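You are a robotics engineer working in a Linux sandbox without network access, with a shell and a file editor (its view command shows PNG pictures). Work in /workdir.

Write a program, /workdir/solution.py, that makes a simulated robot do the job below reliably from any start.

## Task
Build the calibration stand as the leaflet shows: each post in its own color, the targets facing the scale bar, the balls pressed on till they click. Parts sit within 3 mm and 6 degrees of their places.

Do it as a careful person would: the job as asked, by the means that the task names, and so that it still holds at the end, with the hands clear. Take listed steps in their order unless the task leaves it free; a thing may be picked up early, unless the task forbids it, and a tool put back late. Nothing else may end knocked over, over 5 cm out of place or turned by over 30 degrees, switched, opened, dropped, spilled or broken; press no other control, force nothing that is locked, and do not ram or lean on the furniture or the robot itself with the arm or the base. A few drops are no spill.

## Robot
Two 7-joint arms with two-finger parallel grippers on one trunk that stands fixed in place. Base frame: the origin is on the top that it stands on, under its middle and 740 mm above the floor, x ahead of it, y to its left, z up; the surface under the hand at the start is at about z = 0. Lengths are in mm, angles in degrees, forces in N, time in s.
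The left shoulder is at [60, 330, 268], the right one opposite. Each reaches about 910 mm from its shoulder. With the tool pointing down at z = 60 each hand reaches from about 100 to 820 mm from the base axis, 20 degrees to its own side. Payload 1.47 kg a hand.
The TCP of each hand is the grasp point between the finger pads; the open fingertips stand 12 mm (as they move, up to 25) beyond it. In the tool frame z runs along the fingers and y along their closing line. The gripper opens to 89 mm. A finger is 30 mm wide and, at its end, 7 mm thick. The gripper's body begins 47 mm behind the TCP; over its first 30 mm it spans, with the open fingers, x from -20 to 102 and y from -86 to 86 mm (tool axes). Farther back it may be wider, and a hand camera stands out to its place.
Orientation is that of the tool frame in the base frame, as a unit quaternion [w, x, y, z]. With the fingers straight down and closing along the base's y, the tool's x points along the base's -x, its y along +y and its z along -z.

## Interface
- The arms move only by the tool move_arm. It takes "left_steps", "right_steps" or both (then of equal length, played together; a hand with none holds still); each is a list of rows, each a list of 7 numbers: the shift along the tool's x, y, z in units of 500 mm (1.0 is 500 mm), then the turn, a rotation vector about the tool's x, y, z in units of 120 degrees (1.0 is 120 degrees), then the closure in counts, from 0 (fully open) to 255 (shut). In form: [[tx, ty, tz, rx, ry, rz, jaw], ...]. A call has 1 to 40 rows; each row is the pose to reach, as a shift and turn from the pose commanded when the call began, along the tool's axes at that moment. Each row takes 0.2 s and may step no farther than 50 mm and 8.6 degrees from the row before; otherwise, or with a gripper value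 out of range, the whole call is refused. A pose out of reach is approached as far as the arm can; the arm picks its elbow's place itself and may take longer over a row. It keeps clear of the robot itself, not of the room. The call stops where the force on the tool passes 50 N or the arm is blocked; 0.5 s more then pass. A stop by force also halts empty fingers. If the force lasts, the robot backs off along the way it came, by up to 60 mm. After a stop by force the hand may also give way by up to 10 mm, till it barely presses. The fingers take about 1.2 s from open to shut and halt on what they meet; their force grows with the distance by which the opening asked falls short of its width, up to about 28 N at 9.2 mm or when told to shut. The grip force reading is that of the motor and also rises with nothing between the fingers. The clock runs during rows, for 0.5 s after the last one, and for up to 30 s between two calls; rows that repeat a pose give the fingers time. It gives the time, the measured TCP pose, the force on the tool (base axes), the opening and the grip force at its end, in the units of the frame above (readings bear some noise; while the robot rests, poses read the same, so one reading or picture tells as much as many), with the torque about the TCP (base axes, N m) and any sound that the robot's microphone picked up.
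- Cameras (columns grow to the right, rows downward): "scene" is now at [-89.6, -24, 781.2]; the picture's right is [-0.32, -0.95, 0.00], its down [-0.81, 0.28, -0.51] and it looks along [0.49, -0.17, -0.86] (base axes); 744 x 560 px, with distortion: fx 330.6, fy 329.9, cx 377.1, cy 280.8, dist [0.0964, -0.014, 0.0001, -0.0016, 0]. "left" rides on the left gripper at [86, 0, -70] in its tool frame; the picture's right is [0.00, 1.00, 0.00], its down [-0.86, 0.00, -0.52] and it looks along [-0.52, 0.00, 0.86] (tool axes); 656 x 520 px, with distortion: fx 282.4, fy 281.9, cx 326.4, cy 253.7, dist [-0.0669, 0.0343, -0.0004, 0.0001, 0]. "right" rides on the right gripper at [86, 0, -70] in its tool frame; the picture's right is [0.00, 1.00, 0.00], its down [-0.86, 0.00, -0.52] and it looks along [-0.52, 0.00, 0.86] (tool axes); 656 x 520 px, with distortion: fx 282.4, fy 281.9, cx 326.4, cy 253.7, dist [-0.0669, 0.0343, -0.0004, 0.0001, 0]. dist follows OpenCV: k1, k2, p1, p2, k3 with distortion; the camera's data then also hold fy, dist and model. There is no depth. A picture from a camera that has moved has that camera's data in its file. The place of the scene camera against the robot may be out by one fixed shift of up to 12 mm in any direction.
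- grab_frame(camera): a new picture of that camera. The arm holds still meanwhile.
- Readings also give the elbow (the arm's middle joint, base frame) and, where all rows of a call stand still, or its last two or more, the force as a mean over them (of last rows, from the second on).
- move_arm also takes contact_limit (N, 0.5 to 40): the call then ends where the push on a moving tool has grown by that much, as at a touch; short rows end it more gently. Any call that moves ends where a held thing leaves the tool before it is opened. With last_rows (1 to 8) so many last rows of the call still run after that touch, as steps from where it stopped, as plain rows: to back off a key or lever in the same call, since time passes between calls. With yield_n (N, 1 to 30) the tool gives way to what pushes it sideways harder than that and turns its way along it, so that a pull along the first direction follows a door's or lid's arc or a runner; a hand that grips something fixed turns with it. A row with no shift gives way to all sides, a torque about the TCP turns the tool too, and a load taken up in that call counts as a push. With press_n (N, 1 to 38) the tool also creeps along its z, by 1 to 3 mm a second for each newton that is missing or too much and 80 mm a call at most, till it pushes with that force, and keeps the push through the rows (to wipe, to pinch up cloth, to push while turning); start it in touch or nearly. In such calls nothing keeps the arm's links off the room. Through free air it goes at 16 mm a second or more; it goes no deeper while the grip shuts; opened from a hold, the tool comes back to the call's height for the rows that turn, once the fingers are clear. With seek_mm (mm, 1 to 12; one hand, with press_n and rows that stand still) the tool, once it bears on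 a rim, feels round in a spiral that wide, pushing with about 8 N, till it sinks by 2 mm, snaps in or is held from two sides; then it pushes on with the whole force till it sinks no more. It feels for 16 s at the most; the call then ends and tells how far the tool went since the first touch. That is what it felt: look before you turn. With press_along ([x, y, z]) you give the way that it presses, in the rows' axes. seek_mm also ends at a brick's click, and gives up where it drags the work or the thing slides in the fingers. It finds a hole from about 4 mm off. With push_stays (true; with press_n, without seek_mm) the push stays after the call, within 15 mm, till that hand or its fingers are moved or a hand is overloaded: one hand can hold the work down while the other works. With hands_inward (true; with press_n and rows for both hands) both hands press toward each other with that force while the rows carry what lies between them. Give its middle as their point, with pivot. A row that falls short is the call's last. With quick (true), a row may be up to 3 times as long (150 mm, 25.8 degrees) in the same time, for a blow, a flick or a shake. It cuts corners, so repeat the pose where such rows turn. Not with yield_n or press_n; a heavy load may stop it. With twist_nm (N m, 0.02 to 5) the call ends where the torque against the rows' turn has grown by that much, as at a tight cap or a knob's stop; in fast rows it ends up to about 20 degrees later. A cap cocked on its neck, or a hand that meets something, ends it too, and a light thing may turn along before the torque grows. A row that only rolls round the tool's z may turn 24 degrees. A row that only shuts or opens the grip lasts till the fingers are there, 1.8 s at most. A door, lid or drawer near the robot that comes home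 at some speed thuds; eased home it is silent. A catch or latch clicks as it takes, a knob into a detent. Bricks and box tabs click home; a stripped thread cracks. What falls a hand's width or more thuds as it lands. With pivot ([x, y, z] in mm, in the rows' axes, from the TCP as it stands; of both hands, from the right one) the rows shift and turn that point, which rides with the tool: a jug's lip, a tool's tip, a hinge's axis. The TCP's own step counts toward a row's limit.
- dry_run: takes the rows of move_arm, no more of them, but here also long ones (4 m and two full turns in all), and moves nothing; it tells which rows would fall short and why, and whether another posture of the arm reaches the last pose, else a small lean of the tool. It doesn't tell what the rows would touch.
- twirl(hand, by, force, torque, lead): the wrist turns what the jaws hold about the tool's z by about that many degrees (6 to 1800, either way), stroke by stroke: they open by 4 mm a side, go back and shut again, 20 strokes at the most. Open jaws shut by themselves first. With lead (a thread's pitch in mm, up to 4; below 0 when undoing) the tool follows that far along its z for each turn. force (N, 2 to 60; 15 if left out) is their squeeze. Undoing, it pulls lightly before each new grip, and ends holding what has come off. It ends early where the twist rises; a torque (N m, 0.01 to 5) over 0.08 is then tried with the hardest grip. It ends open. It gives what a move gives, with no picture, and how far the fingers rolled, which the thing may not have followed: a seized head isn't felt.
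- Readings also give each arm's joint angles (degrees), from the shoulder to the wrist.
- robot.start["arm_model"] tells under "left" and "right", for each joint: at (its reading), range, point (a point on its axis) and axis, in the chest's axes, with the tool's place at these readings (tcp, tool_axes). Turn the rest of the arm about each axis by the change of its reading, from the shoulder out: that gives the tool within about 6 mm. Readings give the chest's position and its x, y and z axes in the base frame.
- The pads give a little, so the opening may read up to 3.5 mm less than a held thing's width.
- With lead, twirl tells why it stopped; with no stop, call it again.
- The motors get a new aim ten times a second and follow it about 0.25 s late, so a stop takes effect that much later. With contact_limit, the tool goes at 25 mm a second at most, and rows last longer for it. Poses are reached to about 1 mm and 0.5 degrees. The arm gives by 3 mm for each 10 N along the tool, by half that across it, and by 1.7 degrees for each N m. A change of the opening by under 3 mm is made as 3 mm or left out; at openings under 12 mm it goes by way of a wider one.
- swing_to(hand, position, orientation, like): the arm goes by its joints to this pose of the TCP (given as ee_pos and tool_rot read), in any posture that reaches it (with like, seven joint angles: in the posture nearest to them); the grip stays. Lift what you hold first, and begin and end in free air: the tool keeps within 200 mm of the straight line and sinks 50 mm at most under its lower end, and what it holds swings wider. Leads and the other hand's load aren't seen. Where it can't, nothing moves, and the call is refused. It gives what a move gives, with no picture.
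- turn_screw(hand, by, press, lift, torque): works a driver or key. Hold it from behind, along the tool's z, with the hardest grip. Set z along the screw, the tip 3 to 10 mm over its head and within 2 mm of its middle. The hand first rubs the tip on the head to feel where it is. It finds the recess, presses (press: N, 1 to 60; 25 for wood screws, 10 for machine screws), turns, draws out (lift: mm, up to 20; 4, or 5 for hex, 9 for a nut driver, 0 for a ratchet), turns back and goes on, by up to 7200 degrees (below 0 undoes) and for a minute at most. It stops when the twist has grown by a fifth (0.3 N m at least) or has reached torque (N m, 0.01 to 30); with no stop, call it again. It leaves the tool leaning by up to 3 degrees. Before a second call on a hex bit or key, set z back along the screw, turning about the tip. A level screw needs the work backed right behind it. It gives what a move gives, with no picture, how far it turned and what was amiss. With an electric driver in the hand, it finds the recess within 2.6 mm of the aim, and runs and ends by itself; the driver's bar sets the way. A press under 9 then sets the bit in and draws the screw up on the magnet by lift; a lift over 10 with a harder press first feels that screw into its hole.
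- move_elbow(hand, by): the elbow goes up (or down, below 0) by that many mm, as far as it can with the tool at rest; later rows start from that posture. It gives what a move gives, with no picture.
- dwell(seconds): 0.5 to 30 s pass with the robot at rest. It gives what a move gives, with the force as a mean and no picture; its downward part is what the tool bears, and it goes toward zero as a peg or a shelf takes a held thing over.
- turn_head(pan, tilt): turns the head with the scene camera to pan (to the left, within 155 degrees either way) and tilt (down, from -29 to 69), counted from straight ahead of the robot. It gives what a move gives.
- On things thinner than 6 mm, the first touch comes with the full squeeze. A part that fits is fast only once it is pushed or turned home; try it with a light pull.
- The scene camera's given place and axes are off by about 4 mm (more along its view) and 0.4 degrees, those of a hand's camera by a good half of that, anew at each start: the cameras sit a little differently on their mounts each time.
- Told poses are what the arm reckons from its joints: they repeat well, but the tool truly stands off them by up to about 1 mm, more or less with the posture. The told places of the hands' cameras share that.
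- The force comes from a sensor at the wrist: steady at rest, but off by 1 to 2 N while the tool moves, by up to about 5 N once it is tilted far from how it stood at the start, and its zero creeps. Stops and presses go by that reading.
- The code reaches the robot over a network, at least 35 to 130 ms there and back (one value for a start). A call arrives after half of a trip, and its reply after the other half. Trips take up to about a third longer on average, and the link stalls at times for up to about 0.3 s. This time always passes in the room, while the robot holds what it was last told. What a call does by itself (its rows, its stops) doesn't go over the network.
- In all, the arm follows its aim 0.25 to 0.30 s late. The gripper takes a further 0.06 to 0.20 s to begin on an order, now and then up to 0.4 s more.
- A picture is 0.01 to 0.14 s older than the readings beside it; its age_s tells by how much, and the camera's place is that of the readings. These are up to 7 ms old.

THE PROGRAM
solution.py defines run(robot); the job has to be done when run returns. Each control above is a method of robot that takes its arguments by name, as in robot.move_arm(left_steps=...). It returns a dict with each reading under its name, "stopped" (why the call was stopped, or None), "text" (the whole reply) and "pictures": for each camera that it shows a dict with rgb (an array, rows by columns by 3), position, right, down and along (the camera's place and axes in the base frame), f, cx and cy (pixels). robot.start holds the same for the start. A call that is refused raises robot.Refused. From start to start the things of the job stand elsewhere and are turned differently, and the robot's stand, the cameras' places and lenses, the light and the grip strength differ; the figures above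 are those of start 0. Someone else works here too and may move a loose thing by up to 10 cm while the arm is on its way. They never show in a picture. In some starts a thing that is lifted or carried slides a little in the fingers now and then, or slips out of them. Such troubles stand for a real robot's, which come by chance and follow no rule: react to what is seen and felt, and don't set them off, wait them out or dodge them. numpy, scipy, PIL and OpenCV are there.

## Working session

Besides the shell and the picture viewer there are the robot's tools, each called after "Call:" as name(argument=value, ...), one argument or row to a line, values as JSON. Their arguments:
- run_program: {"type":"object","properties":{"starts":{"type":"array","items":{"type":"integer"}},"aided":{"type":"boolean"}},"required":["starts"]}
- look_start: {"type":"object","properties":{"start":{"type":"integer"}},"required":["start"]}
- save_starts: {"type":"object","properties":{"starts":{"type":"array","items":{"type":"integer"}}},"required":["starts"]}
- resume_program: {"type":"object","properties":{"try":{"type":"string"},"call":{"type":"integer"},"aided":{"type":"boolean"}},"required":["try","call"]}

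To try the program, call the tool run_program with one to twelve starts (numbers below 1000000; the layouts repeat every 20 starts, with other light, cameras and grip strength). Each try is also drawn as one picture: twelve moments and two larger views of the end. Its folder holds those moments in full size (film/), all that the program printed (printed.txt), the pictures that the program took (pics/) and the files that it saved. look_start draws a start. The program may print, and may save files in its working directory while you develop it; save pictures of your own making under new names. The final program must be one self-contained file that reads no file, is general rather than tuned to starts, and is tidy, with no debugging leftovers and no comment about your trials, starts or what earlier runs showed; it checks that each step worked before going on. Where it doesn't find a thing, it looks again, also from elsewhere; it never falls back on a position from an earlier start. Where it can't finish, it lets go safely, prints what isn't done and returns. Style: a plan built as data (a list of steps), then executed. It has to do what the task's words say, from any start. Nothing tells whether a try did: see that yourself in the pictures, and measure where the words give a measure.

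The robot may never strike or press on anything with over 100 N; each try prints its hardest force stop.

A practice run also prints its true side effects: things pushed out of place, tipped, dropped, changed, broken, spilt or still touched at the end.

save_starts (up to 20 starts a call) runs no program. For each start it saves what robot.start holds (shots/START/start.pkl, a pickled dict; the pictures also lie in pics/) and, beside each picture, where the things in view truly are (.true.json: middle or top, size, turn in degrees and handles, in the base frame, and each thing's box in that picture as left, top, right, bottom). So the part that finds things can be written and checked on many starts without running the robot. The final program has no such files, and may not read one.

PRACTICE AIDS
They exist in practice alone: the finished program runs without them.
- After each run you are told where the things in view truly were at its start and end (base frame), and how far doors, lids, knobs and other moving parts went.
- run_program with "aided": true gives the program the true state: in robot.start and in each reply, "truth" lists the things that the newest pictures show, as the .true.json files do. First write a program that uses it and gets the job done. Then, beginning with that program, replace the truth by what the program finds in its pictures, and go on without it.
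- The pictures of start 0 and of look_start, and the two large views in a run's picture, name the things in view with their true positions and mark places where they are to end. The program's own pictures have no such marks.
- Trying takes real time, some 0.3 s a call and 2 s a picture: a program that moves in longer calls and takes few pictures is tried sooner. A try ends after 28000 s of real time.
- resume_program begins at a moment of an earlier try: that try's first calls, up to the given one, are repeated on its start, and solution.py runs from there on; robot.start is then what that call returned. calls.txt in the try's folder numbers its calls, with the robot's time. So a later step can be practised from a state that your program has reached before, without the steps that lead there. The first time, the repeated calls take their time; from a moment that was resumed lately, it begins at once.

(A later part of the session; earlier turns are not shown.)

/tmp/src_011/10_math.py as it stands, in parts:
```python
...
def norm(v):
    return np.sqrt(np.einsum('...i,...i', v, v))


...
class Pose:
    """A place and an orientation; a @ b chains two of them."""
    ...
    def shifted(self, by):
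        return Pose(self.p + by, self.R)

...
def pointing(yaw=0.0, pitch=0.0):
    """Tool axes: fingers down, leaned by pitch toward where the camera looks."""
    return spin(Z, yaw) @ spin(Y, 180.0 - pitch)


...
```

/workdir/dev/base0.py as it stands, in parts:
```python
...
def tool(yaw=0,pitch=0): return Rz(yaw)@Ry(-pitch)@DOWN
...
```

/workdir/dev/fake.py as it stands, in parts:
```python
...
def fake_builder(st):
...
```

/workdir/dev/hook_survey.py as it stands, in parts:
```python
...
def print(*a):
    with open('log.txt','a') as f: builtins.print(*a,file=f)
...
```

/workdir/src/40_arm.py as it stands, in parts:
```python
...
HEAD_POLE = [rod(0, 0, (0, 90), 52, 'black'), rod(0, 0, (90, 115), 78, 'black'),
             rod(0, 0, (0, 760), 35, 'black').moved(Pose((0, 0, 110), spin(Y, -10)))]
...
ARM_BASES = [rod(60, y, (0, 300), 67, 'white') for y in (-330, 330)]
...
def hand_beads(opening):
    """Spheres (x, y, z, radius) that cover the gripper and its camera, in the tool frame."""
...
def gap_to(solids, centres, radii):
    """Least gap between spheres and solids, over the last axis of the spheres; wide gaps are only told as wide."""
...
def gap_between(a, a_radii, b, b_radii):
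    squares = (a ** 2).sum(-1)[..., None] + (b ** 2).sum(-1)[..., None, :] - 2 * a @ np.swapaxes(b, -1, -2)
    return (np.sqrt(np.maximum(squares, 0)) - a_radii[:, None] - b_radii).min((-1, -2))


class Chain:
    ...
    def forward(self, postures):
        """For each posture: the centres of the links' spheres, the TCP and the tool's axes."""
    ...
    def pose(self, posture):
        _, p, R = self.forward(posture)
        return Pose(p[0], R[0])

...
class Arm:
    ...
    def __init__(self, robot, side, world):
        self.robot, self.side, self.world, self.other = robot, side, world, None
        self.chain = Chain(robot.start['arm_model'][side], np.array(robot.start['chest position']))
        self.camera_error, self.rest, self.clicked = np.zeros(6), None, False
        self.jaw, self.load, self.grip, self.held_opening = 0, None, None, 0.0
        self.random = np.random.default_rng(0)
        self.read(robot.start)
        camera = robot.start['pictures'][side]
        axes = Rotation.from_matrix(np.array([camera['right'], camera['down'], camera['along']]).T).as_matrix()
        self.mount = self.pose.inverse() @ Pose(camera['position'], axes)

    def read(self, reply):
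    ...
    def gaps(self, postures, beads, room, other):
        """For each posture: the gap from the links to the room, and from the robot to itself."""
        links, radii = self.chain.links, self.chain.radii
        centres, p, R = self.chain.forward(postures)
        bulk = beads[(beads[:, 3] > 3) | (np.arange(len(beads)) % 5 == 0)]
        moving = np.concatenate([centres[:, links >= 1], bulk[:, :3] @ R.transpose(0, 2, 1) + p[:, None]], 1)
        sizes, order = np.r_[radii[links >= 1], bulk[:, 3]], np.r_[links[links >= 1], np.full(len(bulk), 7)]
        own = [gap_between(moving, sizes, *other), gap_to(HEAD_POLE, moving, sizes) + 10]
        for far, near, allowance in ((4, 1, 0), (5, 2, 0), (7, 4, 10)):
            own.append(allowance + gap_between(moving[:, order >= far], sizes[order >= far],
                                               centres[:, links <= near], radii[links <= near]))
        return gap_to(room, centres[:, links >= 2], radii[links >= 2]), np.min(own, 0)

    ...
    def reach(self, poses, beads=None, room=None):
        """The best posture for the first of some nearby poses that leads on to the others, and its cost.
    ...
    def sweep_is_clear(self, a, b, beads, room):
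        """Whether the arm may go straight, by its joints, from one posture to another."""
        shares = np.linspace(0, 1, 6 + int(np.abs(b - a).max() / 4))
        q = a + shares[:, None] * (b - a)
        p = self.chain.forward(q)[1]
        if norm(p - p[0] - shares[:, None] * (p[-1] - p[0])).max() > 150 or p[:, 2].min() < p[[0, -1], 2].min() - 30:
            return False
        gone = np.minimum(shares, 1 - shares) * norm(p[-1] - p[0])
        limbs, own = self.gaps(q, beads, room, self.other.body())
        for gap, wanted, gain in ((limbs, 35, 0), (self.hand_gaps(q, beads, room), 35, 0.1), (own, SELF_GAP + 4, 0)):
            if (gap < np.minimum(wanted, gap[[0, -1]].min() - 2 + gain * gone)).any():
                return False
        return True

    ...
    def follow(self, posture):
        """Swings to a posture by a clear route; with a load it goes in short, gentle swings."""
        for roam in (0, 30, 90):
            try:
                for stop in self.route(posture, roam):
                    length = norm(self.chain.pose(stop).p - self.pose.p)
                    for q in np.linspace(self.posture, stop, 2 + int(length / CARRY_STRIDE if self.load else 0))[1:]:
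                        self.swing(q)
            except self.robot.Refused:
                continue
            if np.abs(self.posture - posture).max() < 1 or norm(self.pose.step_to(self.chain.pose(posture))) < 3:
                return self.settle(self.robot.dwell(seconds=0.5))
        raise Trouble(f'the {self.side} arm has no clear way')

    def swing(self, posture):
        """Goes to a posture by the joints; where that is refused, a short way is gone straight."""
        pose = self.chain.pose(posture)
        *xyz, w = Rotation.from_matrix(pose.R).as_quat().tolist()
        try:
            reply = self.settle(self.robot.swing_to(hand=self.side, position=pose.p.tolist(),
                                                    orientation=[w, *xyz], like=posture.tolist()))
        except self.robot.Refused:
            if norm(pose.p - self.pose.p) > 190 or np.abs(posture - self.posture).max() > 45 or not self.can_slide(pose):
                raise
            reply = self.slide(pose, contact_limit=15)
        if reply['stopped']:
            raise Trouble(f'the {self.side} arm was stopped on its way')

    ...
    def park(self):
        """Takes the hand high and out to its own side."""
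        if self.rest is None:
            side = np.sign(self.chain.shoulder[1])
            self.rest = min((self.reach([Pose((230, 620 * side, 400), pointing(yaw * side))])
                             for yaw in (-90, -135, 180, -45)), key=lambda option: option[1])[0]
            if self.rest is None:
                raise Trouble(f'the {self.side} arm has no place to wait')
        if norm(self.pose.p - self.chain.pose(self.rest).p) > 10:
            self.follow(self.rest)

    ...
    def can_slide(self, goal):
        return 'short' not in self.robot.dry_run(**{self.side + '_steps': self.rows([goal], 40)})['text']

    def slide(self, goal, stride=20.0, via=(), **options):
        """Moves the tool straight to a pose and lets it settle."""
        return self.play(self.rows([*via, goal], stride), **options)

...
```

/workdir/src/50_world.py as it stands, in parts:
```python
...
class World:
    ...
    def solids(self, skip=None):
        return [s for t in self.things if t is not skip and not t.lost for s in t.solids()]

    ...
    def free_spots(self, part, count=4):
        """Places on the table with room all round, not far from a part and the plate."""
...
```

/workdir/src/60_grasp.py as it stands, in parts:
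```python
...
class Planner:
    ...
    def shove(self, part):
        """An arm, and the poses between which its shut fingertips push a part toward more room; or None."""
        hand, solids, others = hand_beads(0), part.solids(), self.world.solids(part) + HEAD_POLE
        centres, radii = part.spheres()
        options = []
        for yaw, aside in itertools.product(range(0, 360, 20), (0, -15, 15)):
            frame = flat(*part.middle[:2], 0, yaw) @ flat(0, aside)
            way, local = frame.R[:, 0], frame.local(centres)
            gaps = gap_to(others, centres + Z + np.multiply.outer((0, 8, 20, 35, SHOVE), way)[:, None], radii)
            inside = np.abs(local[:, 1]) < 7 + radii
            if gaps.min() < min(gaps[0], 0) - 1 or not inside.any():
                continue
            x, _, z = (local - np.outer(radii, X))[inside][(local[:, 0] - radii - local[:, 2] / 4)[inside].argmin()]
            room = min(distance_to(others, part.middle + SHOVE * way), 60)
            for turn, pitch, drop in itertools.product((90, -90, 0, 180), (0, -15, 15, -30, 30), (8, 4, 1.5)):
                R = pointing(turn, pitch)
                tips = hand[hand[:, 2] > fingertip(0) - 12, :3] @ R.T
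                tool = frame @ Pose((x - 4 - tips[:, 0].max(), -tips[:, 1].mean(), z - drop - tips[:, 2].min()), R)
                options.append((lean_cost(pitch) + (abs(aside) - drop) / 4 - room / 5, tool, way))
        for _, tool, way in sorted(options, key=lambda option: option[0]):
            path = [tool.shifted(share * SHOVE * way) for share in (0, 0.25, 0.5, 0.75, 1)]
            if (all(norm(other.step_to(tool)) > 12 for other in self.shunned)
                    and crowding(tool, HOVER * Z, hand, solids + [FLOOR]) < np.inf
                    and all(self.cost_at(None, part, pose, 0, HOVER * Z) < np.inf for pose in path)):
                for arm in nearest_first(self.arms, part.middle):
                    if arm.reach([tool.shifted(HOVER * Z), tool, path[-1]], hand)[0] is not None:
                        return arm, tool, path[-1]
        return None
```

```bash
cd /workdir && python3 - <<'EOF'
def sub(f,a,b,n=1):
    s=open('src/'+f).read(); assert s.count(a)>=1,(f,a); assert n!=1 or s.count(a)==1,(f,a,s.count(a)); open('src/'+f,'w').write(s.replace(a,b))
sub('40_arm.py',"""        own = [gap_between(moving, sizes, *other), gap_to(HEAD_POLE, moving, sizes) + 10]
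""","""        own = [gap_between(moving, sizes, *other) - 18, gap_to(HEAD_POLE, moving, sizes) + 10,
               gap_to(ARM_BASES, moving[:, order >= 4], sizes[order >= 4])]
""")
sub('40_arm.py',"Pose((230, 620 * side, 400), pointing(yaw * side))","Pose((100, 700 * side, 400), pointing(yaw * side))")
sub('40_arm.py','''        q = a + shares[:, None] * (b - a)
        p = self.chain.forward(q)[1]
''','''        q = a + shares[:, None] * (b - a)
        if any(np.abs(q[1:] - posture).max(1).min() < 4 for posture in self.refused):
            return False
        p = self.chain.forward(q)[1]
''')
sub('40_arm.py','''        for roam in (0, 30, 90):
            try:''','''        self.refused = []
        for roam in (0, 30, 30, 90, 90):
            try:''')
sub('40_arm.py','''            if norm(pose.p - self.pose.p) > 190 or np.abs(posture - self.posture).max() > 45 or not self.can_slide(pose):
                raise
            reply = self.slide(pose, contact_limit=15)
''','''            near = norm(pose.p - self.pose.p) < 190 and np.abs(posture - self.posture).max() < 45
            if not (near and self.can_slide(pose)):
                self.refused.append((self.posture + posture) / 2)
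                raise
            reply = self.slide(pose, contact_limit=15)
''')
sub('40_arm.py',"self.camera_error, self.rest, self.clicked = np.zeros(6), None, False","self.camera_error, self.rest, self.refused, self.clicked = np.zeros(6), None, [], False")
sub('60_grasp.py',"hand, solids, others = hand_beads(0), part.solids(), self.world.solids(part) + HEAD_POLE","hand, solids, others = hand_beads(0), part.solids(), self.world.solids(part) + HEAD_POLE + ARM_BASES")
EOF
export OMP_NUM_THREADS=1 OPENBLAS_NUM_THREADS=1
cat > dev/t_x.py <<'EOF'
import sys; sys.argv=['x']
exec(open('/workdir/dev/fake.py').read())
b=fake_builder(17); w=b.world; L,R=b.arms; L.park(); R.park(); print(L.posture,R.posture)
part=w.parts[7]; tool=Pose((212,295,234),pointing(180,12)); print(tool.R[:,2])
q=R.reach([tool.shifted(50*Z*0)])[0]; print(q)
print(w.free_spots(part,8))
EOF
python3 dev/t_x.py; (timeout 570 python3 dev/fake.py 1 3 8 9 10 12 17 19 > /tmp/f1.txt 2>&1 &); timeout 500 python3 dev/fake.py 0 2 4 5 6 7 11 13 2>&1 | cut -c1-200; cat /tmp/f1.txt | cut -c1-200
```

```text
[-72.72 -19.09  -8.69 107.64  -2.83  91.25 -81.  ] [-72.69 -19.06  -8.72 107.58  -2.84  91.27 -81.  ]
[-0.21  0.   -0.98]
None
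[array([460, 340,  10]), array([260, 500,  10]), array([400, 460,  10]), array([360, 580,  10]), array([ 440, -340,   10]), array([540, 440,  10]), array([380, -60,  10]), array([380, 240,  10])]
0 True r0/0:2.9 r0/0:0.5 r0/0:0.1 r0/0:0.2 r0/0:0.3 l0/0:0.5 r0/0:0.5 r12/12:4.1 r12/12:3.4 swings 68 cpu 29
2 True r0/0:2.8 r0/0:0.8 r0/0:0.2 r0/0:0.1 r0/0:0.2 l0/0:0.5 r0/0:0.5 r0/0:1.2 r12/12:2.6 swings 65 cpu 63
4 True r0/0:2.7 r0/0:3.1 r24/24:6.8 r12/12:1.7 r24/24:6.1 l12/12:2.2 l0/0:0.4 r0/0:1.1 r0/0:0.4 swings 69 cpu 54
5 True l0/0:2.4 l0/0:0.5 l0/0:1.1 l0/0:0.1 l0/0:0.2 l0/0:0.3 l0/0:0.2 r0/0:1.2 r12/12:3.4 swings 63 cpu 22
6 True r0/0:2.3 r0/0:0.4 r0/0:2.9 r0/0:0.4 r12/12:2.2 l0/0:1.4 l0/0:0.4 r0/0:0.4 r0/0:2.2 swings 69 cpu 45
7 True r12/12:4.4 r0/0:3.1 r24/24:6.8 r12/12:1.7 r24/24:6.0 l12/12:2.2 l0/0:0.4 r0/0:0.7 r0/0:0.5 swings 69 cpu 43
11 True l0/0:6.2 l12/12:2.8 l12/12:2.7 l0/0:0.2 l0/0:0.5 l0/0:0.6 l0/0:0.2 r0/0:1.6 r12/12:4.0 swings 71 cpu 35
13 True r0/0:3.3 r12/12:4.3 r35/35:17.5 r0/0:0.4 r24/24:4.1 l0/0:1.2 l0/0:0.4 r0/0:0.6 r0/0:1.1 swings 62 cpu 49
1 True l12/12:11.6 l0/0:0.5 l0/0:1.1 l0/0:0.1 l0/0:0.2 l0/0:0.3 l0/0:0.3 r0/0:0.5 r0/0:0.2 swings 67 cpu 12
3 True r12/12:6.1 r0/0:1.3 r0/0:0.1 r0/0:0.2 r0/0:0.3 l0/0:0.5 r12/12:3.7 r0/0:0.4 r24/24:6.1 swings 66 cpu 42
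8 True l12/12:4.7 l0/0:2.2 l0/0:1.7 l0/0:0.3 l0/0:0.2 l0/0:0.3 l0/0:0.1 r0/0:1.3 l24/24:4.4 swings 71 cpu 20
9 True l0/0:6.2 l12/12:6.7 l12/12:6.7 l0/0:0.8 l12/12:2.1 l12/12:2.1 l0/0:0.4 r12/12:2.1 r0/0:0.5 swings 61 cpu 40
10 True l12/12:7.0 l12/12:2.8 l12/12:2.7 l0/0:0.2 l0/0:0.5 l0/0:0.6 l0/0:0.2 r12/12:2.3 r0/0:0.3 swings 67 cpu 17
12 True l12/12:4.3 l24/24:5.4 l12/12:7.8 l0/0:1.2 l0/0:1.5 l12/12:2.2 l0/0:0.7 r12/12:4.8 r24/24:6.4 swings 66 cpu 48
17 True l0/0:4.7 l12/12:4.4 l12/12:7.0 l0/0:0.4 l12/12:2.2 l12/12:2.1 l0/0:0.2 l0/0:1.9 l24/24:4.9 swings 64 cpu 46
19 True l0/0:4.1 l12/12:4.3 l12/12:2.9 l0/0:0.3 l0/0:0.4 l0/0:1.0 l0/0:0.7 r12/12:3.2 r12/12:2.2 swings 72 cpu 26
```

```bash
cd /workdir && wc -l src/*.py && cat build.sh && ls && cat src/70_build.py
```

```text
   202 src/10_math.py
   165 src/20_parts.py
    42 src/25_plan.py
   121 src/30_vision.py
   109 src/32_fit.py
   177 src/34_find.py
   375 src/40_arm.py
   199 src/50_world.py
   219 src/60_grasp.py
   137 src/65_look.py
   337 src/70_build.py
  2083 total
#!/bin/bash
cd /workdir; cat src/*.py "$@" > solution.py; python3 -c "import ast;ast.parse(open('solution.py').read())" && wc -l solution.py
build.sh
dev
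pics
runs
shots
solution.py
src
start0
v


# ---------------------------------------------------------------- the job

SHIFT_TOLERANCE, TURN_TOLERANCE = 3.0, 6.0
PRESS_FORCES = (26, 36)
MOST_TROUBLES, MOST_REPEATS = 30, 5


class Builder:
    """Works through the plan, and goes back over whatever has gone wrong."""

    def __init__(self, robot):
        self.robot, self.world = robot, World()
        self.arms = [Arm(robot, side, self.world) for side in ('left', 'right')]
        self.arms[0].other, self.arms[1].other = self.arms[::-1]
        self.scout = Scout(self.world, self.arms)
        self.carry, self.shunned = None, []

    # -- checks

    def sight(self, thing, views, spread, reaches=(6, 4, 2.5, 1.5, 1), frame=None):
        match = fit(thing, views, self.world.solids(thing), spread, reaches, frame=frame)
        note('sight', thing, views[0], match)
        return match

    def check_facing(self, part, match, views):
        """Makes sure that the pattern on a part is on the side where it is taken to be."""
        for pose in [] if part.kind in ROUND else part.lookalikes(match.pose)[1:]:
            twin = fit(part, views, self.world.solids(part), np.ones(6), (1.5, 1), pose)
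            if twin.support > 1.15 * abs(match.support) + 25:
                raise part.lose(f'the {part.name} faces another way')

    def is_seated(self, step, part, pose):
        shift, turn = step.offset(part, pose, self.world.plate)
        return norm(shift) < SHIFT_TOLERANCE and turn < TURN_TOLERANCE * (2 if part.kind == 'ball' else 1)

    def verify(self, step, part, views):
        match = self.sight(part, views, (2, 2, 2, 2, 2, 2))
        if match.share < 0.55 or not self.is_seated(step, part, match.pose):
            raise part.lose(f"the {part.name} doesn't seem to sit right")
        self.check_facing(part, match, views)
        part.pose, part.seated = match.pose, step

    def final_check(self):
        """Looks the finished stand over; a ball that is in its place vouches for its post."""
        plate = self.world.plate
        views = self.scout.look_round(plate.middle + 50 * Z, (300, 300, 300))
        self.sight_plate(views)
        for part in self.world.parts:
            if part.kind != 'post':
                self.verify(part.seated, part, views)

    def sight_plate(self, views):
        plate = self.world.plate
        match = self.sight(plate, views, (3, 3, 0.3, 0.05, 0.05, 0.7), (4, 2.5, 1.5, 1))
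        if match.seen > 60 and match.share < 0.35:
            for part in self.world.parts:
                if part.seated:
                    part.lose()
            raise plate.lose('the plate has moved')
        if match.seen > 60:
            self.world.move_plate(match.pose)

    def open_steps(self):
        return [step for step in PLAN if all(part.seated is not step for part in self.world.parts)]

    # -- handling

    def pick(self, carry):
        """Closes the fingers on a part, after a last look from just above it."""
        arm, part, grasp = carry.arm, carry.part, carry.grasp
        grip = part.pose.inverse() @ grasp.tool
        self.carry, self.scout.views = carry, []
        self.shunned.append(grasp.tool)
        arm.set_opening(grasp.opening)
        arm.travel(arm.reach([grasp.tool.shifted(grasp.rise), grasp.tool], hand_beads(grasp.opening),
                             self.world.room(part))[0])
        views = [arm.picture()]
        match = self.sight(part, views, LEVEL)
        if match.seen > 25:
            if match.share < 0.5 or norm(match.pose(part.core) - part.middle) > 4:
                raise part.lose(f'the {part.name} is not where it was')
            self.check_facing(part, match, views)
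            part.pose = match.pose
        tool = part.pose @ grip
        if not arm.can_slide(tool):
            raise Trouble(f'the {part.name} is out of reach this way')
        arm.slide(tool.shifted(0.7 * grasp.rise), contact_limit=12)
        if arm.slide(tool, 5, contact_limit=8)['stopped'] and norm(arm.pose.p - tool.p) > 2.5:
            raise part.lose(f'the fingers met something above the {part.name}')
        arm.set_opening(0)
        if abs(arm.opening - grasp.width + 1) > 4:
            raise part.lose(f'the fingers missed the {part.name}')
        match = self.sight(part, [arm.picture()], (3, 3, 0.3, 0.3, 0.3, 4), (4, 2.5, 1.5, 1))
        part.pose = match.pose if match.share > 0.5 else part.pose
        arm.load, arm.grip, arm.held_opening = part, arm.pose.inverse() @ part.pose, arm.opening
        self.shunned.pop()

    def lift(self, carry):
        """Raises the held part; one that lies on the table is first drawn out from under whatever hangs over it."""
        arm, part = carry.arm, carry.part
        beads, solids = arm.beads(), self.world.solids(part) + HEAD_POLE + ARM_BASES

        def ease(way):
            path = np.array([way / 2, way] + [way + height * Z for height in (8, 16, 24, 32)])
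            return min(gap_to(solids, arm.pose(beads[:, :3]) + path[:, None], beads[:, 3]).min(), 0) - norm(way) / 20

        ways = [np.zeros(3)] + [length * way + Z for length in (20, 50, 100) for way in spin(Z, range(0, 360, 30)) @ X]
        way = max(ways, key=ease) if part.lowest() < 4 else ways[0]
        arm.slide(arm.pose.shifted(way + carry.grasp.rise), 10, via=[arm.pose.shifted(way)])

    def bring(self, carry, height):
        """Takes the held part to some height above its goal."""
        arm = carry.arm
        tool = carry.goal @ arm.grip.inverse()
        arm.travel(arm.reach([tool.shifted(height * Z), tool])[0])

    def aim(self, step, carry):
        """Looks at the part in the fingers and at its seat, and gives the tool's pose that brings them together."""
        arm, part, views = carry.arm, carry.part, [carry.arm.picture()]
        self.sight_plate(views)
        line = arm.pose.R[:, 1]
        frame = Pose(arm.pose(carry.grasp.point), np.c_[unit(np.cross(line, -Z)), line, unit(line[2] * line - Z)])
        play = 3 if part.kind == 'ball' else 1
        match = self.sight(part, views, (1, 1, 3, play, 1.5 * play, play), frame=frame)
        if match.share > 0.5:
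            part.pose, arm.grip = match.pose, arm.pose.inverse() @ match.pose
        elif match.seen > 40 and match.share < 0.3:
            raise Trouble(f'the {part.name} has shifted in the fingers')
        goal = min(step.goals(self.world.plate), key=lambda goal: norm(goal.step_to(part.pose)[3:]))
        if part.kind in ROUND:
            goal = Pose(goal.p, onto(part.pose.R[:, 2], Z) @ part.pose.R)
        if step.onto:
            post = next(p for p in self.world.parts if p.name == step.onto)
            match = self.sight(post, views, (1, 1, 0.3, 1, 1, 0.1), (5, 3, 2, 1), frame=Pose(post.pose.p))
            if match.seen > 25 and match.share < 0.4:
                raise post.lose(f'the {post.name} is not in its socket')
            post.pose = match.pose
            goal.p[:2] = post.pose(POST_LENGTHS[post.shape[0].paint] * Z)[:2]
        return goal @ arm.grip.inverse()

    def insert(self, step, carry):
        """Lowers the held part onto its seat, feeling for the opening where it lands on a rim."""
        arm = carry.arm
        for _ in range(3):
            arm.slide(self.aim(step, carry).shifted((step.depth + 8) * Z), 8, contact_limit=6)
            tool = self.aim(step, carry)
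            beyond, via = tool.shifted((-5 if step.onto else -1.5) * Z), [tool.shifted((step.depth + 6) * Z)] * 2
            touched = arm.slide(beyond, 2.5, via, contact_limit=6)['stopped']
            note('insert', arm.pose.p - tool.p, arm.force)
            if arm.pose.p[2] - tool.p[2] > 2.5:
                touched = arm.slide(beyond, 2.5, contact_limit=6)['stopped']
                note('again', arm.pose.p - tool.p, arm.force)
            if arm.pose.p[2] - tool.p[2] > 2.5:
                arm.push(10, 5, seek_mm=4)
                note('seek', arm.pose.p - tool.p, arm.force)
            if -4 < arm.pose.p[2] - tool.p[2] < 0.6 * step.depth and (touched or not step.onto):
                carry.part.pose = tool @ arm.grip
                return
            arm.slide(Pose([*arm.pose.p[:2], tool.p[2] + step.depth + 40], arm.pose.R), 10)
        raise Trouble(f"the {carry.part.name} won't go in")

    def press(self, step, arm):
        """Presses the held ball down till it clicks, then stands its post upright again."""
        for force in PRESS_FORCES:
            arm.push(force, 10)
            note('press', arm.load.pose.p - (self.world.plate.pose @ step.seat).p, arm.force, arm.clicked)
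            if arm.clicked:
                break
        for _ in range(2):
            shift = ((self.world.plate.pose @ step.seat).p - arm.load.pose.p) * [1, 1, 0]
            arm.slide(arm.pose.shifted(shift), 3)
            note('centre', shift, arm.force)

    def release(self, carry):
        arm = carry.arm
        arm.load, self.scout.views = None, []
        arm.set_opening(carry.grasp.opening)
        arm.slide(arm.pose.shifted(HOVER * Z), 15)

    def lay_down(self, carry):
        """Lowers the held part onto the table at its goal, and sees whether it has stayed there."""
        arm, part = carry.arm, carry.part
        self.bring(carry, HOVER)
        arm.slide((carry.goal @ arm.grip.inverse()).shifted(-Z), 4, contact_limit=5)
        self.release(carry)
        part.pose = self.world.settled(part, part.pose)
        match = self.sight(part, [arm.picture()], LEVEL)
        if match.share > 0.85 and match.seen > 100 and part.kind not in ROUND:
            part.pose = match.pose
        else:
            part.lose()

    def fit_part(self, step, carry, in_place):
        """Takes a part to its seat, unless it is in place already, presses it on if it is a ball, and checks it."""
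        arm, part = carry.arm, carry.part
        note('carry', step.title, carry.arm.side, carry.grasp.tool, carry.goal @ carry.part.pose.inverse() @ carry.grasp.tool, round(carry.cost, 1))
        self.pick(carry)
        arm.clicked = False
        if not in_place:
            self.lift(carry)
            self.bring(carry, step.lift)
            self.insert(step, carry)
        if step.onto:
            self.press(step, arm)
            part.pose.p[2] = carry.goal.p[2]
        self.release(carry)
        views = [arm.picture()]
        self.sight_plate(views)
        self.verify(step, part, views)

    def candidates(self, step):
        """The loose parts that would do for a step, the nearest first."""
        seat = (self.world.plate.pose @ step.seat).p
        parts = [part for part in self.world.parts if part.name == step.part and not part.seated]
        return sorted(parts, key=lambda part: norm(part.pose.p - seat))

    def perform(self, steps):
        """One attempt at one of some steps whose order is free; if none can be done at once, it makes way for one."""
        plate, planner = self.world.plate, Planner(self.world, self.arms, self.shunned)
        for step in steps:
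            parts = self.candidates(step)
            if self.is_seated(step, parts[0], parts[0].pose) and not step.onto:
                parts[0].seated = step
                return
            shift = step.offset(parts[0], parts[0].pose, plate)[0]
            on_post = step.onto and norm(shift[:2]) < 15 and abs(shift[2]) < 5
            carry = planner.carry(parts[:1] if on_post else parts, step.goals(plate), step.lift)
            if carry:
                return self.fit_part(step, carry, on_post)
        return self.make_way(steps[0], self.candidates(steps[0])[0], planner)

    # -- getting over trouble

    def make_way(self, step, part, planner):
        """Lays a part down afresh, else pushes it free, else clears its neighbours away."""
        carry = planner.regrasp(step, part) or planner.removal(part)
        shove = not carry and planner.shove(part)
        carry = carry or not shove and planner.clearing(part)
        if carry:
            note('detour', carry.part, carry.arm.side, carry.grasp.tool, carry.goal @ carry.part.pose.inverse() @ carry.grasp.tool, f'{carry.part.name[:3]}{carry.cost:.0f}')
            self.pick(carry)
            self.lift(carry)
            self.lay_down(carry)
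        elif shove:
            self.push_free(part, *shove)
        else:
            self.shunned = []
            raise part.lose(f'there is no way to take the {part.name}')

    def push_free(self, part, arm, start, end):
        """Pushes a part along gently with the shut fingertips."""
        note('shove', part, arm.side, start, end, '')
        self.shunned.append(start)
        self.scout.views = []
        arm.set_opening(0)
        arm.travel(arm.reach([start.shifted(HOVER * Z), start, end])[0])
        part.lose()
        if not arm.slide(start, 5, contact_limit=5)['stopped']:
            arm.slide(end, 5, contact_limit=5)
        arm.slide(arm.pose.shifted(HOVER * Z), 15, via=[arm.pose.shifted(4 * unit(start.p - end.p))])

    def free_hands(self):
        """Leaves any held part on the table, and draws the hands up."""
        self.scout.views = []
        for arm in self.arms:
            if arm.load:
                part, grasp = arm.load, self.carry.grasp
                arm.slide(arm.pose.shifted(30 * Z), 10, contact_limit=10)
                held = Grasp(arm.pose, grasp.rise, grasp.point, grasp.width, grasp.opening, 0)
                goals = sum(self.world.lay_downs(part), []) + self.world.drop_offs(part, 3)
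                carry = Planner(self.world, self.arms).carry_by(arm, part, [held], goals, HOVER)
                if carry:
                    self.lay_down(carry)
                else:
                    self.let_go(arm)
            elif arm.pose.p[2] < 280:
                arm.back_off()

    def let_go(self, arm):
        """Lowers the held part onto whatever is under it."""
        part = arm.load
        arm.slide(arm.pose.shifted(-arm.pose.p[2] * Z), 6, contact_limit=5)
        self.release(self.carry)
        part.lose()

    def advance(self):
        """Does the next thing that is due; tells when the stand is built and checked."""
        if not self.scout.ready:
            self.scout.get_bearings()
        for thing in [self.world.plate] + self.world.parts:
            if thing.lost:
                self.scout.search(thing)
        steps = self.open_steps()
        if steps:
            self.perform([step for step in steps if step.stage == steps[0].stage])
        else:
            self.final_check()
        return not steps

    def build(self):
        troubles, troubled = [], False
        for _ in range(len(PLAN) + 2 * MOST_TROUBLES):
            try:
                if troubled:
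                    self.free_hands()
                troubled = False
                if self.advance():
                    return True
            except (Trouble, self.robot.Refused) as trouble:
                print(f'Going back over it: {trouble}.')
                note('TROUBLE', trouble)
                troubles, troubled = troubles + [str(trouble)], True
                if len(troubles) == MOST_TROUBLES or troubles.count(str(trouble)) == MOST_REPEATS:
                    break
        return False

    def withdraw(self):
        for arm in self.arms:
            try:
                if arm.load:
                    self.let_go(arm)
                elif arm.pose.p[2] < 200:
                    arm.back_off()
                arm.park()
            except (Trouble, self.robot.Refused) as trouble:
                print(f'While withdrawing: {trouble}.')


def run(robot):
    builder = Builder(robot)
    checked = builder.build()
    builder.withdraw()
    for step in builder.open_steps():
        print(f'Not done: {step.title}.')
    print('The stand is built and checked.' if checked else 'The stand could not be checked as finished.')
```

```bash
cd /workdir && cat src/40_arm.py
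```

```text
# ---------------------------------------------------------------- the arms

MAX_OPENING = 88.9
HEAD_POLE = [rod(0, 0, (0, 90), 52, 'black'), rod(0, 0, (90, 115), 78, 'black'),
             rod(0, 0, (0, 760), 35, 'black').moved(Pose((0, 0, 110), spin(Y, -10)))]
# Capsules round the right arm's links, stretched upright, from its shoulder: link, two ends, radius.
LIMBS = [(0, (0, 0, -262), (0, 0, 0), 48), (0, (0, -15, 0), (0, 40, 0), 48),
         (1, (0, 85, 0), (0, 85, 130), 44), (1, (0, 85, 130), (0, 0, 130), 46),
         (2, (0, 0, 160), (0, 0, 220), 44), (2, (20, 0, 255), (52, 0, 293), 46),
         (3, (52, -35, 293), (52, -75, 293), 44), (3, (-15, -55, 310), (-25, 0, 420), 46),
         (4, (-25, 0, 460), (-25, 0, 510), 42), (4, (-25, -25, 545), (-25, -55, 635), 36),
         (5, (-25, 0, 635), (-101, 0, 635), 42), (5, (-101, 0, 675), (-101, 0, 730), 39)]
ARM_BASES = [rod(60, y, (0, 300), 67, 'white') for y in (-330, 330)]
SELF_GAP = 20.0
HOVER, CARRY_STRIDE = 65.0, 90.0


def fingertip(opening):
    """How far the fingertips stand beyond the TCP."""
    return np.sqrt(55.0 ** 2 - (opening / 2 - 9) ** 2) - 30.0


@functools.lru_cache(256)
def hand_beads(opening):
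    """Spheres (x, y, z, radius) that cover the gripper and its camera, in the tool frame."""
    tip, half = fingertip(opening), opening / 2
    beads = [(3, y, -68, 24) for y in (-28, 0, 28)] + [(2, y, -100, 30) for y in (-22, 22)]
    beads += [(0, y, -135, 37) for y in (-14, 14)] + [(91, 0, -77, 19), (65, 0, -100, 10), (45, 0, -115, 12)]
    for side in (-1, 1):
        for x, back in itertools.product((-14.5, -5, 5, 14.5), (1, 10, 20, 32)):
            beads += [(x, side * (half + y), tip - back, 1) for y in (1, 6.5 + 0.15 * back)]
        beads += [(x, side * (half + 10), tip - 44, 12) for x in (-5, 5)]
        beads += [(0, side * (half + 24), tip - 56, 12), (0, side * (half + 31), tip - 70, 12)]
    return np.array(beads, float)


def gap_to(solids, centres, radii):
    """Least gap between spheres and solids, over the last axis of the spheres; wide gaps are only told as wide."""
    cloud = centres.reshape(-1, 3).T
    low, high, reach = cloud.min(1), cloud.max(1), radii.max() + 65
    near = [s for s in solids if s.half.min() > 0.5
            and (np.abs(np.clip(s.pose.p, low, high) - s.pose.p) < np.abs(s.pose.R) @ s.half + reach).all()]
    return (distance_to(near, centres) - radii).min(-1)


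def gap_between(a, a_radii, b, b_radii):
    squares = (a ** 2).sum(-1)[..., None] + (b ** 2).sum(-1)[..., None, :] - 2 * a @ np.swapaxes(b, -1, -2)
    return (np.sqrt(np.maximum(squares, 0)) - a_radii[:, None] - b_radii).min((-1, -2))


class Chain:
    """Kinematics of one arm, from the model that the robot gives."""

    def __init__(self, model, chest):
        back, points, axes = Pose(chest), [], []
        for point, axis, at in zip(np.array(model['point']), model['axis'], model['at']):
            points.append(back(point))
            axes.append(np.round(back.R @ axis))
            back = back @ Pose(point, spin(axis, -at)) @ Pose(-point)
        self.points, self.axes = np.array(points), np.array(axes)
        self.tool = Pose(back(model['tcp']), np.round(back.R @ np.array(model['tool_axes']).T))
        self.low, self.high = np.array(model['range']).T
        self.shoulder = self.points[1]
        beads = [(link, *(self.shoulder + point * [1, self.axes[0, 2], 1]), radius) for link, a, b, radius in LIMBS
                 for point in np.linspace(a, b, 1 + int(np.ceil(norm(np.subtract(a, b)) / 45)))]
        beads = np.array(beads)
        self.links, self.centres, self.radii = beads[:, 0].astype(int), beads[:, 1:4], beads[:, 4]

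    def forward(self, postures):
        """For each posture: the centres of the links' spheres, the TCP and the tool's axes."""
        q = np.atleast_2d(postures)
        turn, shift = np.tile(EYE, (len(q), 1, 1)), np.zeros((len(q), 3))
        centres = np.zeros((len(q), len(self.links), 3))
        for i, (point, axis) in enumerate(zip(self.points, self.axes)):
            step = spin(axis, q[:, i])
            shift = shift + np.einsum('nij,nj->ni', turn, point - step @ point)
            turn = turn @ step
            centres[:, self.links == i] = self.centres[self.links == i] @ turn.transpose(0, 2, 1) + shift[:, None]
        return centres, turn @ self.tool.p + shift, turn @ self.tool.R

    def pose(self, posture):
        _, p, R = self.forward(posture)
        return Pose(p[0], R[0])

    def postures(self, pose, step=3.0):
        """All postures that reach a pose, in closed form for each angle of the last joint."""
        P, A = self.points, self.axes
        q7 = np.arange(self.low[6] + 1, self.high[6], step)
        hand = pose @ self.tool.inverse()
        link6 = hand.R @ spin(A[6], -q7)
        reach = hand(P[6]) + link6 @ (P[5] - P[6]) - self.shoulder
        upper, fore = P[3] - P[1], P[5] - P[3]
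        bend = ((reach ** 2).sum(1) - upper @ upper - fore @ fore) / (2 * norm(upper) * norm(fore))
        keep = np.abs(bend) < 1
        if not keep.any():
            return np.zeros((0, 7))
        q7, link6, u = q7[keep], link6[keep], unit(reach[keep])
        q4 = np.degrees(np.arccos(bend[keep]) + np.arctan2(upper[0], upper[2]) - np.arctan2(fore[0], fore[2]))
        elbow = spin(Y, q4)
        u0 = unit(upper + elbow @ fore)
        v0 = np.cross(Y, u0)
        lean = (link6[:, :, 1] * u).sum(1)
        across = link6[:, :, 1] - lean[:, None] * u
        cosine = -lean * (elbow[:, :, 2] * u0).sum(1) / ((elbow[:, :, 2] * v0).sum(1) * (norm(across) + 1e-9))
        sine, found = np.sqrt(np.clip(1 - cosine ** 2, 0, 1)), []
        for side, s in itertools.product((1, -1), (1, -1)):
            v = cosine[:, None] * unit(across) + side * sine[:, None] * np.cross(u, unit(across))
            link3 = np.stack([u, v, np.cross(u, v)], 2) @ np.stack([u0, v0, np.cross(u0, v0)], 1)
            wrist = (link3 @ elbow).transpose(0, 2, 1) @ link6
            q1 = np.arctan2(s * link3[:, 1, 2], s * link3[:, 0, 2]) * A[0, 2]
            q2 = s * np.arccos(np.clip(link3[:, 2, 2], -1, 1))
            q3 = np.arctan2(s * link3[:, 2, 1], -s * link3[:, 2, 0]) * A[2, 2]
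            q5 = np.arctan2(-wrist[:, 0, 1], wrist[:, 1, 1]) * A[4, 2]
            q6 = np.arctan2(-wrist[:, 2, 0], wrist[:, 2, 2])
            found.append(np.c_[np.degrees(np.c_[q1, q2, q3]), q4, np.degrees(np.c_[q5, q6]), q7][np.abs(cosine) < 1])
        q = np.vstack(found)
        return q[self.slack(q) > 3]

    def slack(self, q):
        return np.minimum(q - self.low, self.high - q).min(-1)

    def strain(self, q):
        """Small for postures with the elbow up and the wrist not flipped, away from singular ones and joints' ends."""
        return ((q[:, 2] / 70) ** 2 + (q[:, 4] / 80) ** 2 + (np.maximum(0, 22 - self.slack(q)) / 9) ** 2
                + (np.clip(20 - q[:, 5], 0, 35) / 10) ** 2 + (np.maximum(0, 50 - q[:, 3]) / 12) ** 2)


class Arm:
    """One arm: its readings, where it can go, and its moves."""

    def __init__(self, robot, side, world):
        self.robot, self.side, self.world, self.other = robot, side, world, None
        self.chain = Chain(robot.start['arm_model'][side], np.array(robot.start['chest position']))
        self.camera_error, self.rest, self.refused, self.clicked = np.zeros(6), None, [], False
        self.jaw, self.load, self.grip, self.held_opening = 0, None, None, 0.0
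        self.random = np.random.default_rng(0)
        self.read(robot.start)
        camera = robot.start['pictures'][side]
        axes = Rotation.from_matrix(np.array([camera['right'], camera['down'], camera['along']]).T).as_matrix()
        self.mount = self.pose.inverse() @ Pose(camera['position'], axes)

    def read(self, reply):
        w, *xyz = reply[self.side + '_tool_rot']
        self.pose = Pose(reply[self.side + '_ee_pos'], Rotation.from_quat([*xyz, w]).as_matrix())
        self.posture = np.array(reply[self.side + '_joint angles'])
        self.force = np.array(reply[self.side + '_force'])
        self.opening = reply[self.side + '_opening']
        if self.load:
            self.load.pose = self.pose @ self.grip
        return reply

    # -- clearance

    def beads(self, opening=None):
        """Spheres round the hand and what it holds, in the tool frame."""
        beads = hand_beads(self.opening if opening is None else opening)
        return np.vstack([beads, np.column_stack(self.load.spheres(self.grip))]) if self.load else beads

    def body(self, posture=None):
        """Centres and radii of spheres round the whole arm, by default as it stands."""
        beads = self.beads()
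        beads = beads[beads[:, 3] > 3]
        centres, p, R = (a[0] for a in self.chain.forward(self.posture if posture is None else posture))
        return np.vstack([centres, beads[:, :3] @ R.T + p]), np.r_[self.chain.radii, beads[:, 3]]

    def gaps(self, postures, beads, room, other):
        """For each posture: the gap from the links to the room, and from the robot to itself."""
        links, radii = self.chain.links, self.chain.radii
        centres, p, R = self.chain.forward(postures)
        bulk = beads[(beads[:, 3] > 3) | (np.arange(len(beads)) % 5 == 0)]
        moving = np.concatenate([centres[:, links >= 1], bulk[:, :3] @ R.transpose(0, 2, 1) + p[:, None]], 1)
        sizes, order = np.r_[radii[links >= 1], bulk[:, 3]], np.r_[links[links >= 1], np.full(len(bulk), 7)]
        own = [gap_between(moving, sizes, *other) - 18, gap_to(HEAD_POLE, moving, sizes) + 10,
               gap_to(ARM_BASES, moving[:, order >= 4], sizes[order >= 4])]
        for far, near, allowance in ((4, 1, 0), (5, 2, 0), (7, 4, 10)):
            own.append(allowance + gap_between(moving[:, order >= far], sizes[order >= far],
                                               centres[:, links <= near], radii[links <= near]))
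        return gap_to(room, centres[:, links >= 2], radii[links >= 2]), np.min(own, 0)

    def hand_gaps(self, postures, beads, room):
        _, p, R = self.chain.forward(postures)
        return gap_to(room, beads[:, :3] @ R.transpose(0, 2, 1) + p[:, None], beads[:, 3])

    def reach(self, poses, beads=None, room=None):
        """The best posture for the first of some nearby poses that leads on to the others, and its cost.

        The other arm is taken to be at its resting place.
        """
        beads = self.beads() if beads is None else beads
        room = self.world.room(self.load) if room is None else room
        first, last, other = None, None, self.other.body(self.other.rest)
        for pose in poses:
            q = self.chain.postures(pose)
            if last is not None and len(q):
                apart = np.abs(last[:, None] - q).max(-1)
                near = apart.min(1) < 40
                q, first, cost = q[apart.argmin(1)[near]], first[near], cost[near]
            if not len(q):
                return None, np.inf
            if last is None:
                first = q = q[np.argsort(self.chain.strain(q))[:60]]
                cost = np.abs(q - self.posture).max(1) / 500
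            limbs, own = self.gaps(q, beads, room, other)
            cost = cost + (self.chain.strain(q) + (np.maximum(0, 45 - own) / 12) ** 2
                           + (np.maximum(0, 60 - limbs) / 20) ** 2) / len(poses)
            clear = (limbs > 25) & (own > SELF_GAP)
            if not clear.any():
                return None, np.inf
            first, last, cost = first[clear], q[clear], cost[clear]
        return first[cost.argmin()], cost.min()

    # -- routes through free air

    def sweep_is_clear(self, a, b, beads, room):
        """Whether the arm may go straight, by its joints, from one posture to another."""
        shares = np.linspace(0, 1, 6 + int(np.abs(b - a).max() / 4))
        q = a + shares[:, None] * (b - a)
        if any(np.abs(q[1:] - posture).max(1).min() < 4 for posture in self.refused):
            return False
        p = self.chain.forward(q)[1]
        if norm(p - p[0] - shares[:, None] * (p[-1] - p[0])).max() > 150 or p[:, 2].min() < p[[0, -1], 2].min() - 30:
            return False
        gone = np.minimum(shares, 1 - shares) * norm(p[-1] - p[0])
        limbs, own = self.gaps(q, beads, room, self.other.body())
        for gap, wanted, gain in ((limbs, 35, 0), (self.hand_gaps(q, beads, room), 35, 0.1), (own, SELF_GAP + 4, 0)):
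            if (gap < np.minimum(wanted, gap[[0, -1]].min() - 2 + gain * gone)).any():
                return False
        return True

    def lifted(self, posture, height):
        q = self.chain.postures(self.chain.pose(posture).shifted(height * Z))
        return [q[np.abs(q - posture).sum(1).argmin()]] if len(q) else []

    def route(self, goal, roam):
        """Postures to pass on the way to the goal: straight, over the top, or by way of random high postures."""
        beads, room = self.beads(), self.world.room(self.load)
        nodes = [self.posture, goal]
        for end, height in itertools.product(nodes[:2], (35, 70, 120, 180, 260)):
            nodes += self.lifted(end, height)
        if roam:
            ends = np.array(nodes)[self.random.integers(len(nodes), size=(2, 10 * roam))]
            q = ends[0] + self.random.random(ends[0].shape) * (ends[1] - ends[0]) + self.random.normal(0, 20, ends[0].shape)
            limbs, own = self.gaps(q, beads, room, self.other.body())
            free = (self.chain.forward(q)[1][:, 2] > 180) & (self.chain.slack(q) > 8) & (np.minimum(limbs, own) > 40)
            nodes += list(q[free & (self.hand_gaps(q, beads, room) > 40)][:roam])
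        q = np.array(nodes)
        p = self.chain.forward(q)[1]
        costs, checked = np.abs(q[:, None] - q).max(-1) + 50 + norm(p[:, None] - p) / (2 if self.load else 10), set()
        for _ in range(1000):
            before = dijkstra(costs, indices=0, return_predecessors=True)[1]
            if before[1] < 0:
                break
            path = [1]
            while path[0]:
                path.insert(0, before[path[0]])
            for edge in zip(path, path[1:]):
                if edge not in checked and not self.sweep_is_clear(q[edge[0]], q[edge[1]], beads, room):
                    costs[edge] = costs[edge[::-1]] = np.inf
                    break
                checked.add(edge)
            else:
                return q[path[1:]]
        return []

    def follow(self, posture):
        """Swings to a posture by a clear route; with a load it goes in short, gentle swings."""
        self.refused = []
        for roam in (0, 30, 30, 90, 90):
            try:
                for stop in self.route(posture, roam):
                    length = norm(self.chain.pose(stop).p - self.pose.p)
                    for q in np.linspace(self.posture, stop, 2 + int(length / CARRY_STRIDE if self.load else 0))[1:]:
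                        self.swing(q)
            except self.robot.Refused:
                continue
            if np.abs(self.posture - posture).max() < 1 or norm(self.pose.step_to(self.chain.pose(posture))) < 3:
                return self.settle(self.robot.dwell(seconds=0.5))
        raise Trouble(f'the {self.side} arm has no clear way')

    def swing(self, posture):
        """Goes to a posture by the joints; where that is refused, a short way is gone straight."""
        pose = self.chain.pose(posture)
        *xyz, w = Rotation.from_matrix(pose.R).as_quat().tolist()
        try:
            reply = self.settle(self.robot.swing_to(hand=self.side, position=pose.p.tolist(),
                                                    orientation=[w, *xyz], like=posture.tolist()))
        except self.robot.Refused:
            near = norm(pose.p - self.pose.p) < 190 and np.abs(posture - self.posture).max() < 45
            if not (near and self.can_slide(pose)):
                self.refused.append((self.posture + posture) / 2)
                raise
            reply = self.slide(pose, contact_limit=15)
        if reply['stopped']:
            raise Trouble(f'the {self.side} arm was stopped on its way')

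    def travel(self, posture):
        if posture is None:
            raise Trouble(f'the {self.side} arm cannot get there')
        self.other.park()
        self.follow(posture)

    def park(self):
        """Takes the hand high and out to its own side."""
        if self.rest is None:
            side = np.sign(self.chain.shoulder[1])
            self.rest = min((self.reach([Pose((100, 700 * side, 400), pointing(yaw * side))])
                             for yaw in (-90, -135, 180, -45)), key=lambda option: option[1])[0]
            if self.rest is None:
                raise Trouble(f'the {self.side} arm has no place to wait')
        if norm(self.pose.p - self.chain.pose(self.rest).p) > 10:
            self.follow(self.rest)

    # -- straight moves

    def rows(self, poses, stride):
        """Rows for move_arm that lead through some poses and rest at the last."""
        rows, here = [], np.zeros(6)
        for pose in poses:
            way = self.pose.step_to(pose) - here
            count = int(np.ceil(max(norm(way[:3]) / stride, norm(way[3:]) / 5, 1)))
            rows += [here + way * k / count for k in range(1, count + 1)]
            here = here + way
        if len(rows) > 38:
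            return self.rows(poses, 1.3 * stride)
        return [[*(row / np.repeat([500, 120], 3)).tolist(), self.jaw] for row in rows + [here] * 2]

    def play(self, rows, **options):
        return self.settle(self.robot.move_arm(**{self.side + '_steps': rows}, **options))

    def can_slide(self, goal):
        return 'short' not in self.robot.dry_run(**{self.side + '_steps': self.rows([goal], 40)})['text']

    def slide(self, goal, stride=20.0, via=(), **options):
        """Moves the tool straight to a pose and lets it settle."""
        return self.play(self.rows([*via, goal], stride), **options)

    def back_off(self):
        """Opens the empty fingers a little and draws them up and back."""
        self.set_opening(self.opening + 10)
        self.slide(self.pose.shifted(HOVER * unit(Z - self.pose.R[:, 2])), 15, contact_limit=15)

    def stay(self, count, **options):
        return self.play([[0.0] * 6 + [self.jaw]] * count, **options)

    def push(self, force, count, **options):
        """Presses straight down."""
        return self.stay(count, press_n=force, press_along=(-self.pose.R[2]).tolist(), **options)

    def set_opening(self, opening):
        jaw = int(np.clip(round(255 * (1 - opening / MAX_OPENING)), 0, 255))
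        if jaw != self.jaw:
            self.jaw = jaw
            self.stay(3)

    def settle(self, reply):
        """Takes in a move's readings and sounds, and notices when the load is no longer held as it was."""
        self.read(reply)
        self.clicked |= 'snap' in reply['text'] or 'click' in reply['text']
        part = self.load
        if part and (self.opening < 1.5 or 'left the tool' in (reply['stopped'] or '')):
            self.load, part.pose = None, self.world.settled(part, part.pose)
            raise part.lose(f'the {part.name} slipped out of the fingers')
        if part and self.opening < self.held_opening - 4:
            self.held_opening = self.opening
            raise Trouble(f'the {part.name} has turned in the fingers')
        return reply

    def picture(self):
        return View(self.robot.grab_frame(camera=self.side)['pictures'][self.side], self)


def nearest_first(arms, point):
    return sorted(arms, key=lambda arm: norm(arm.chain.shoulder - point))
```

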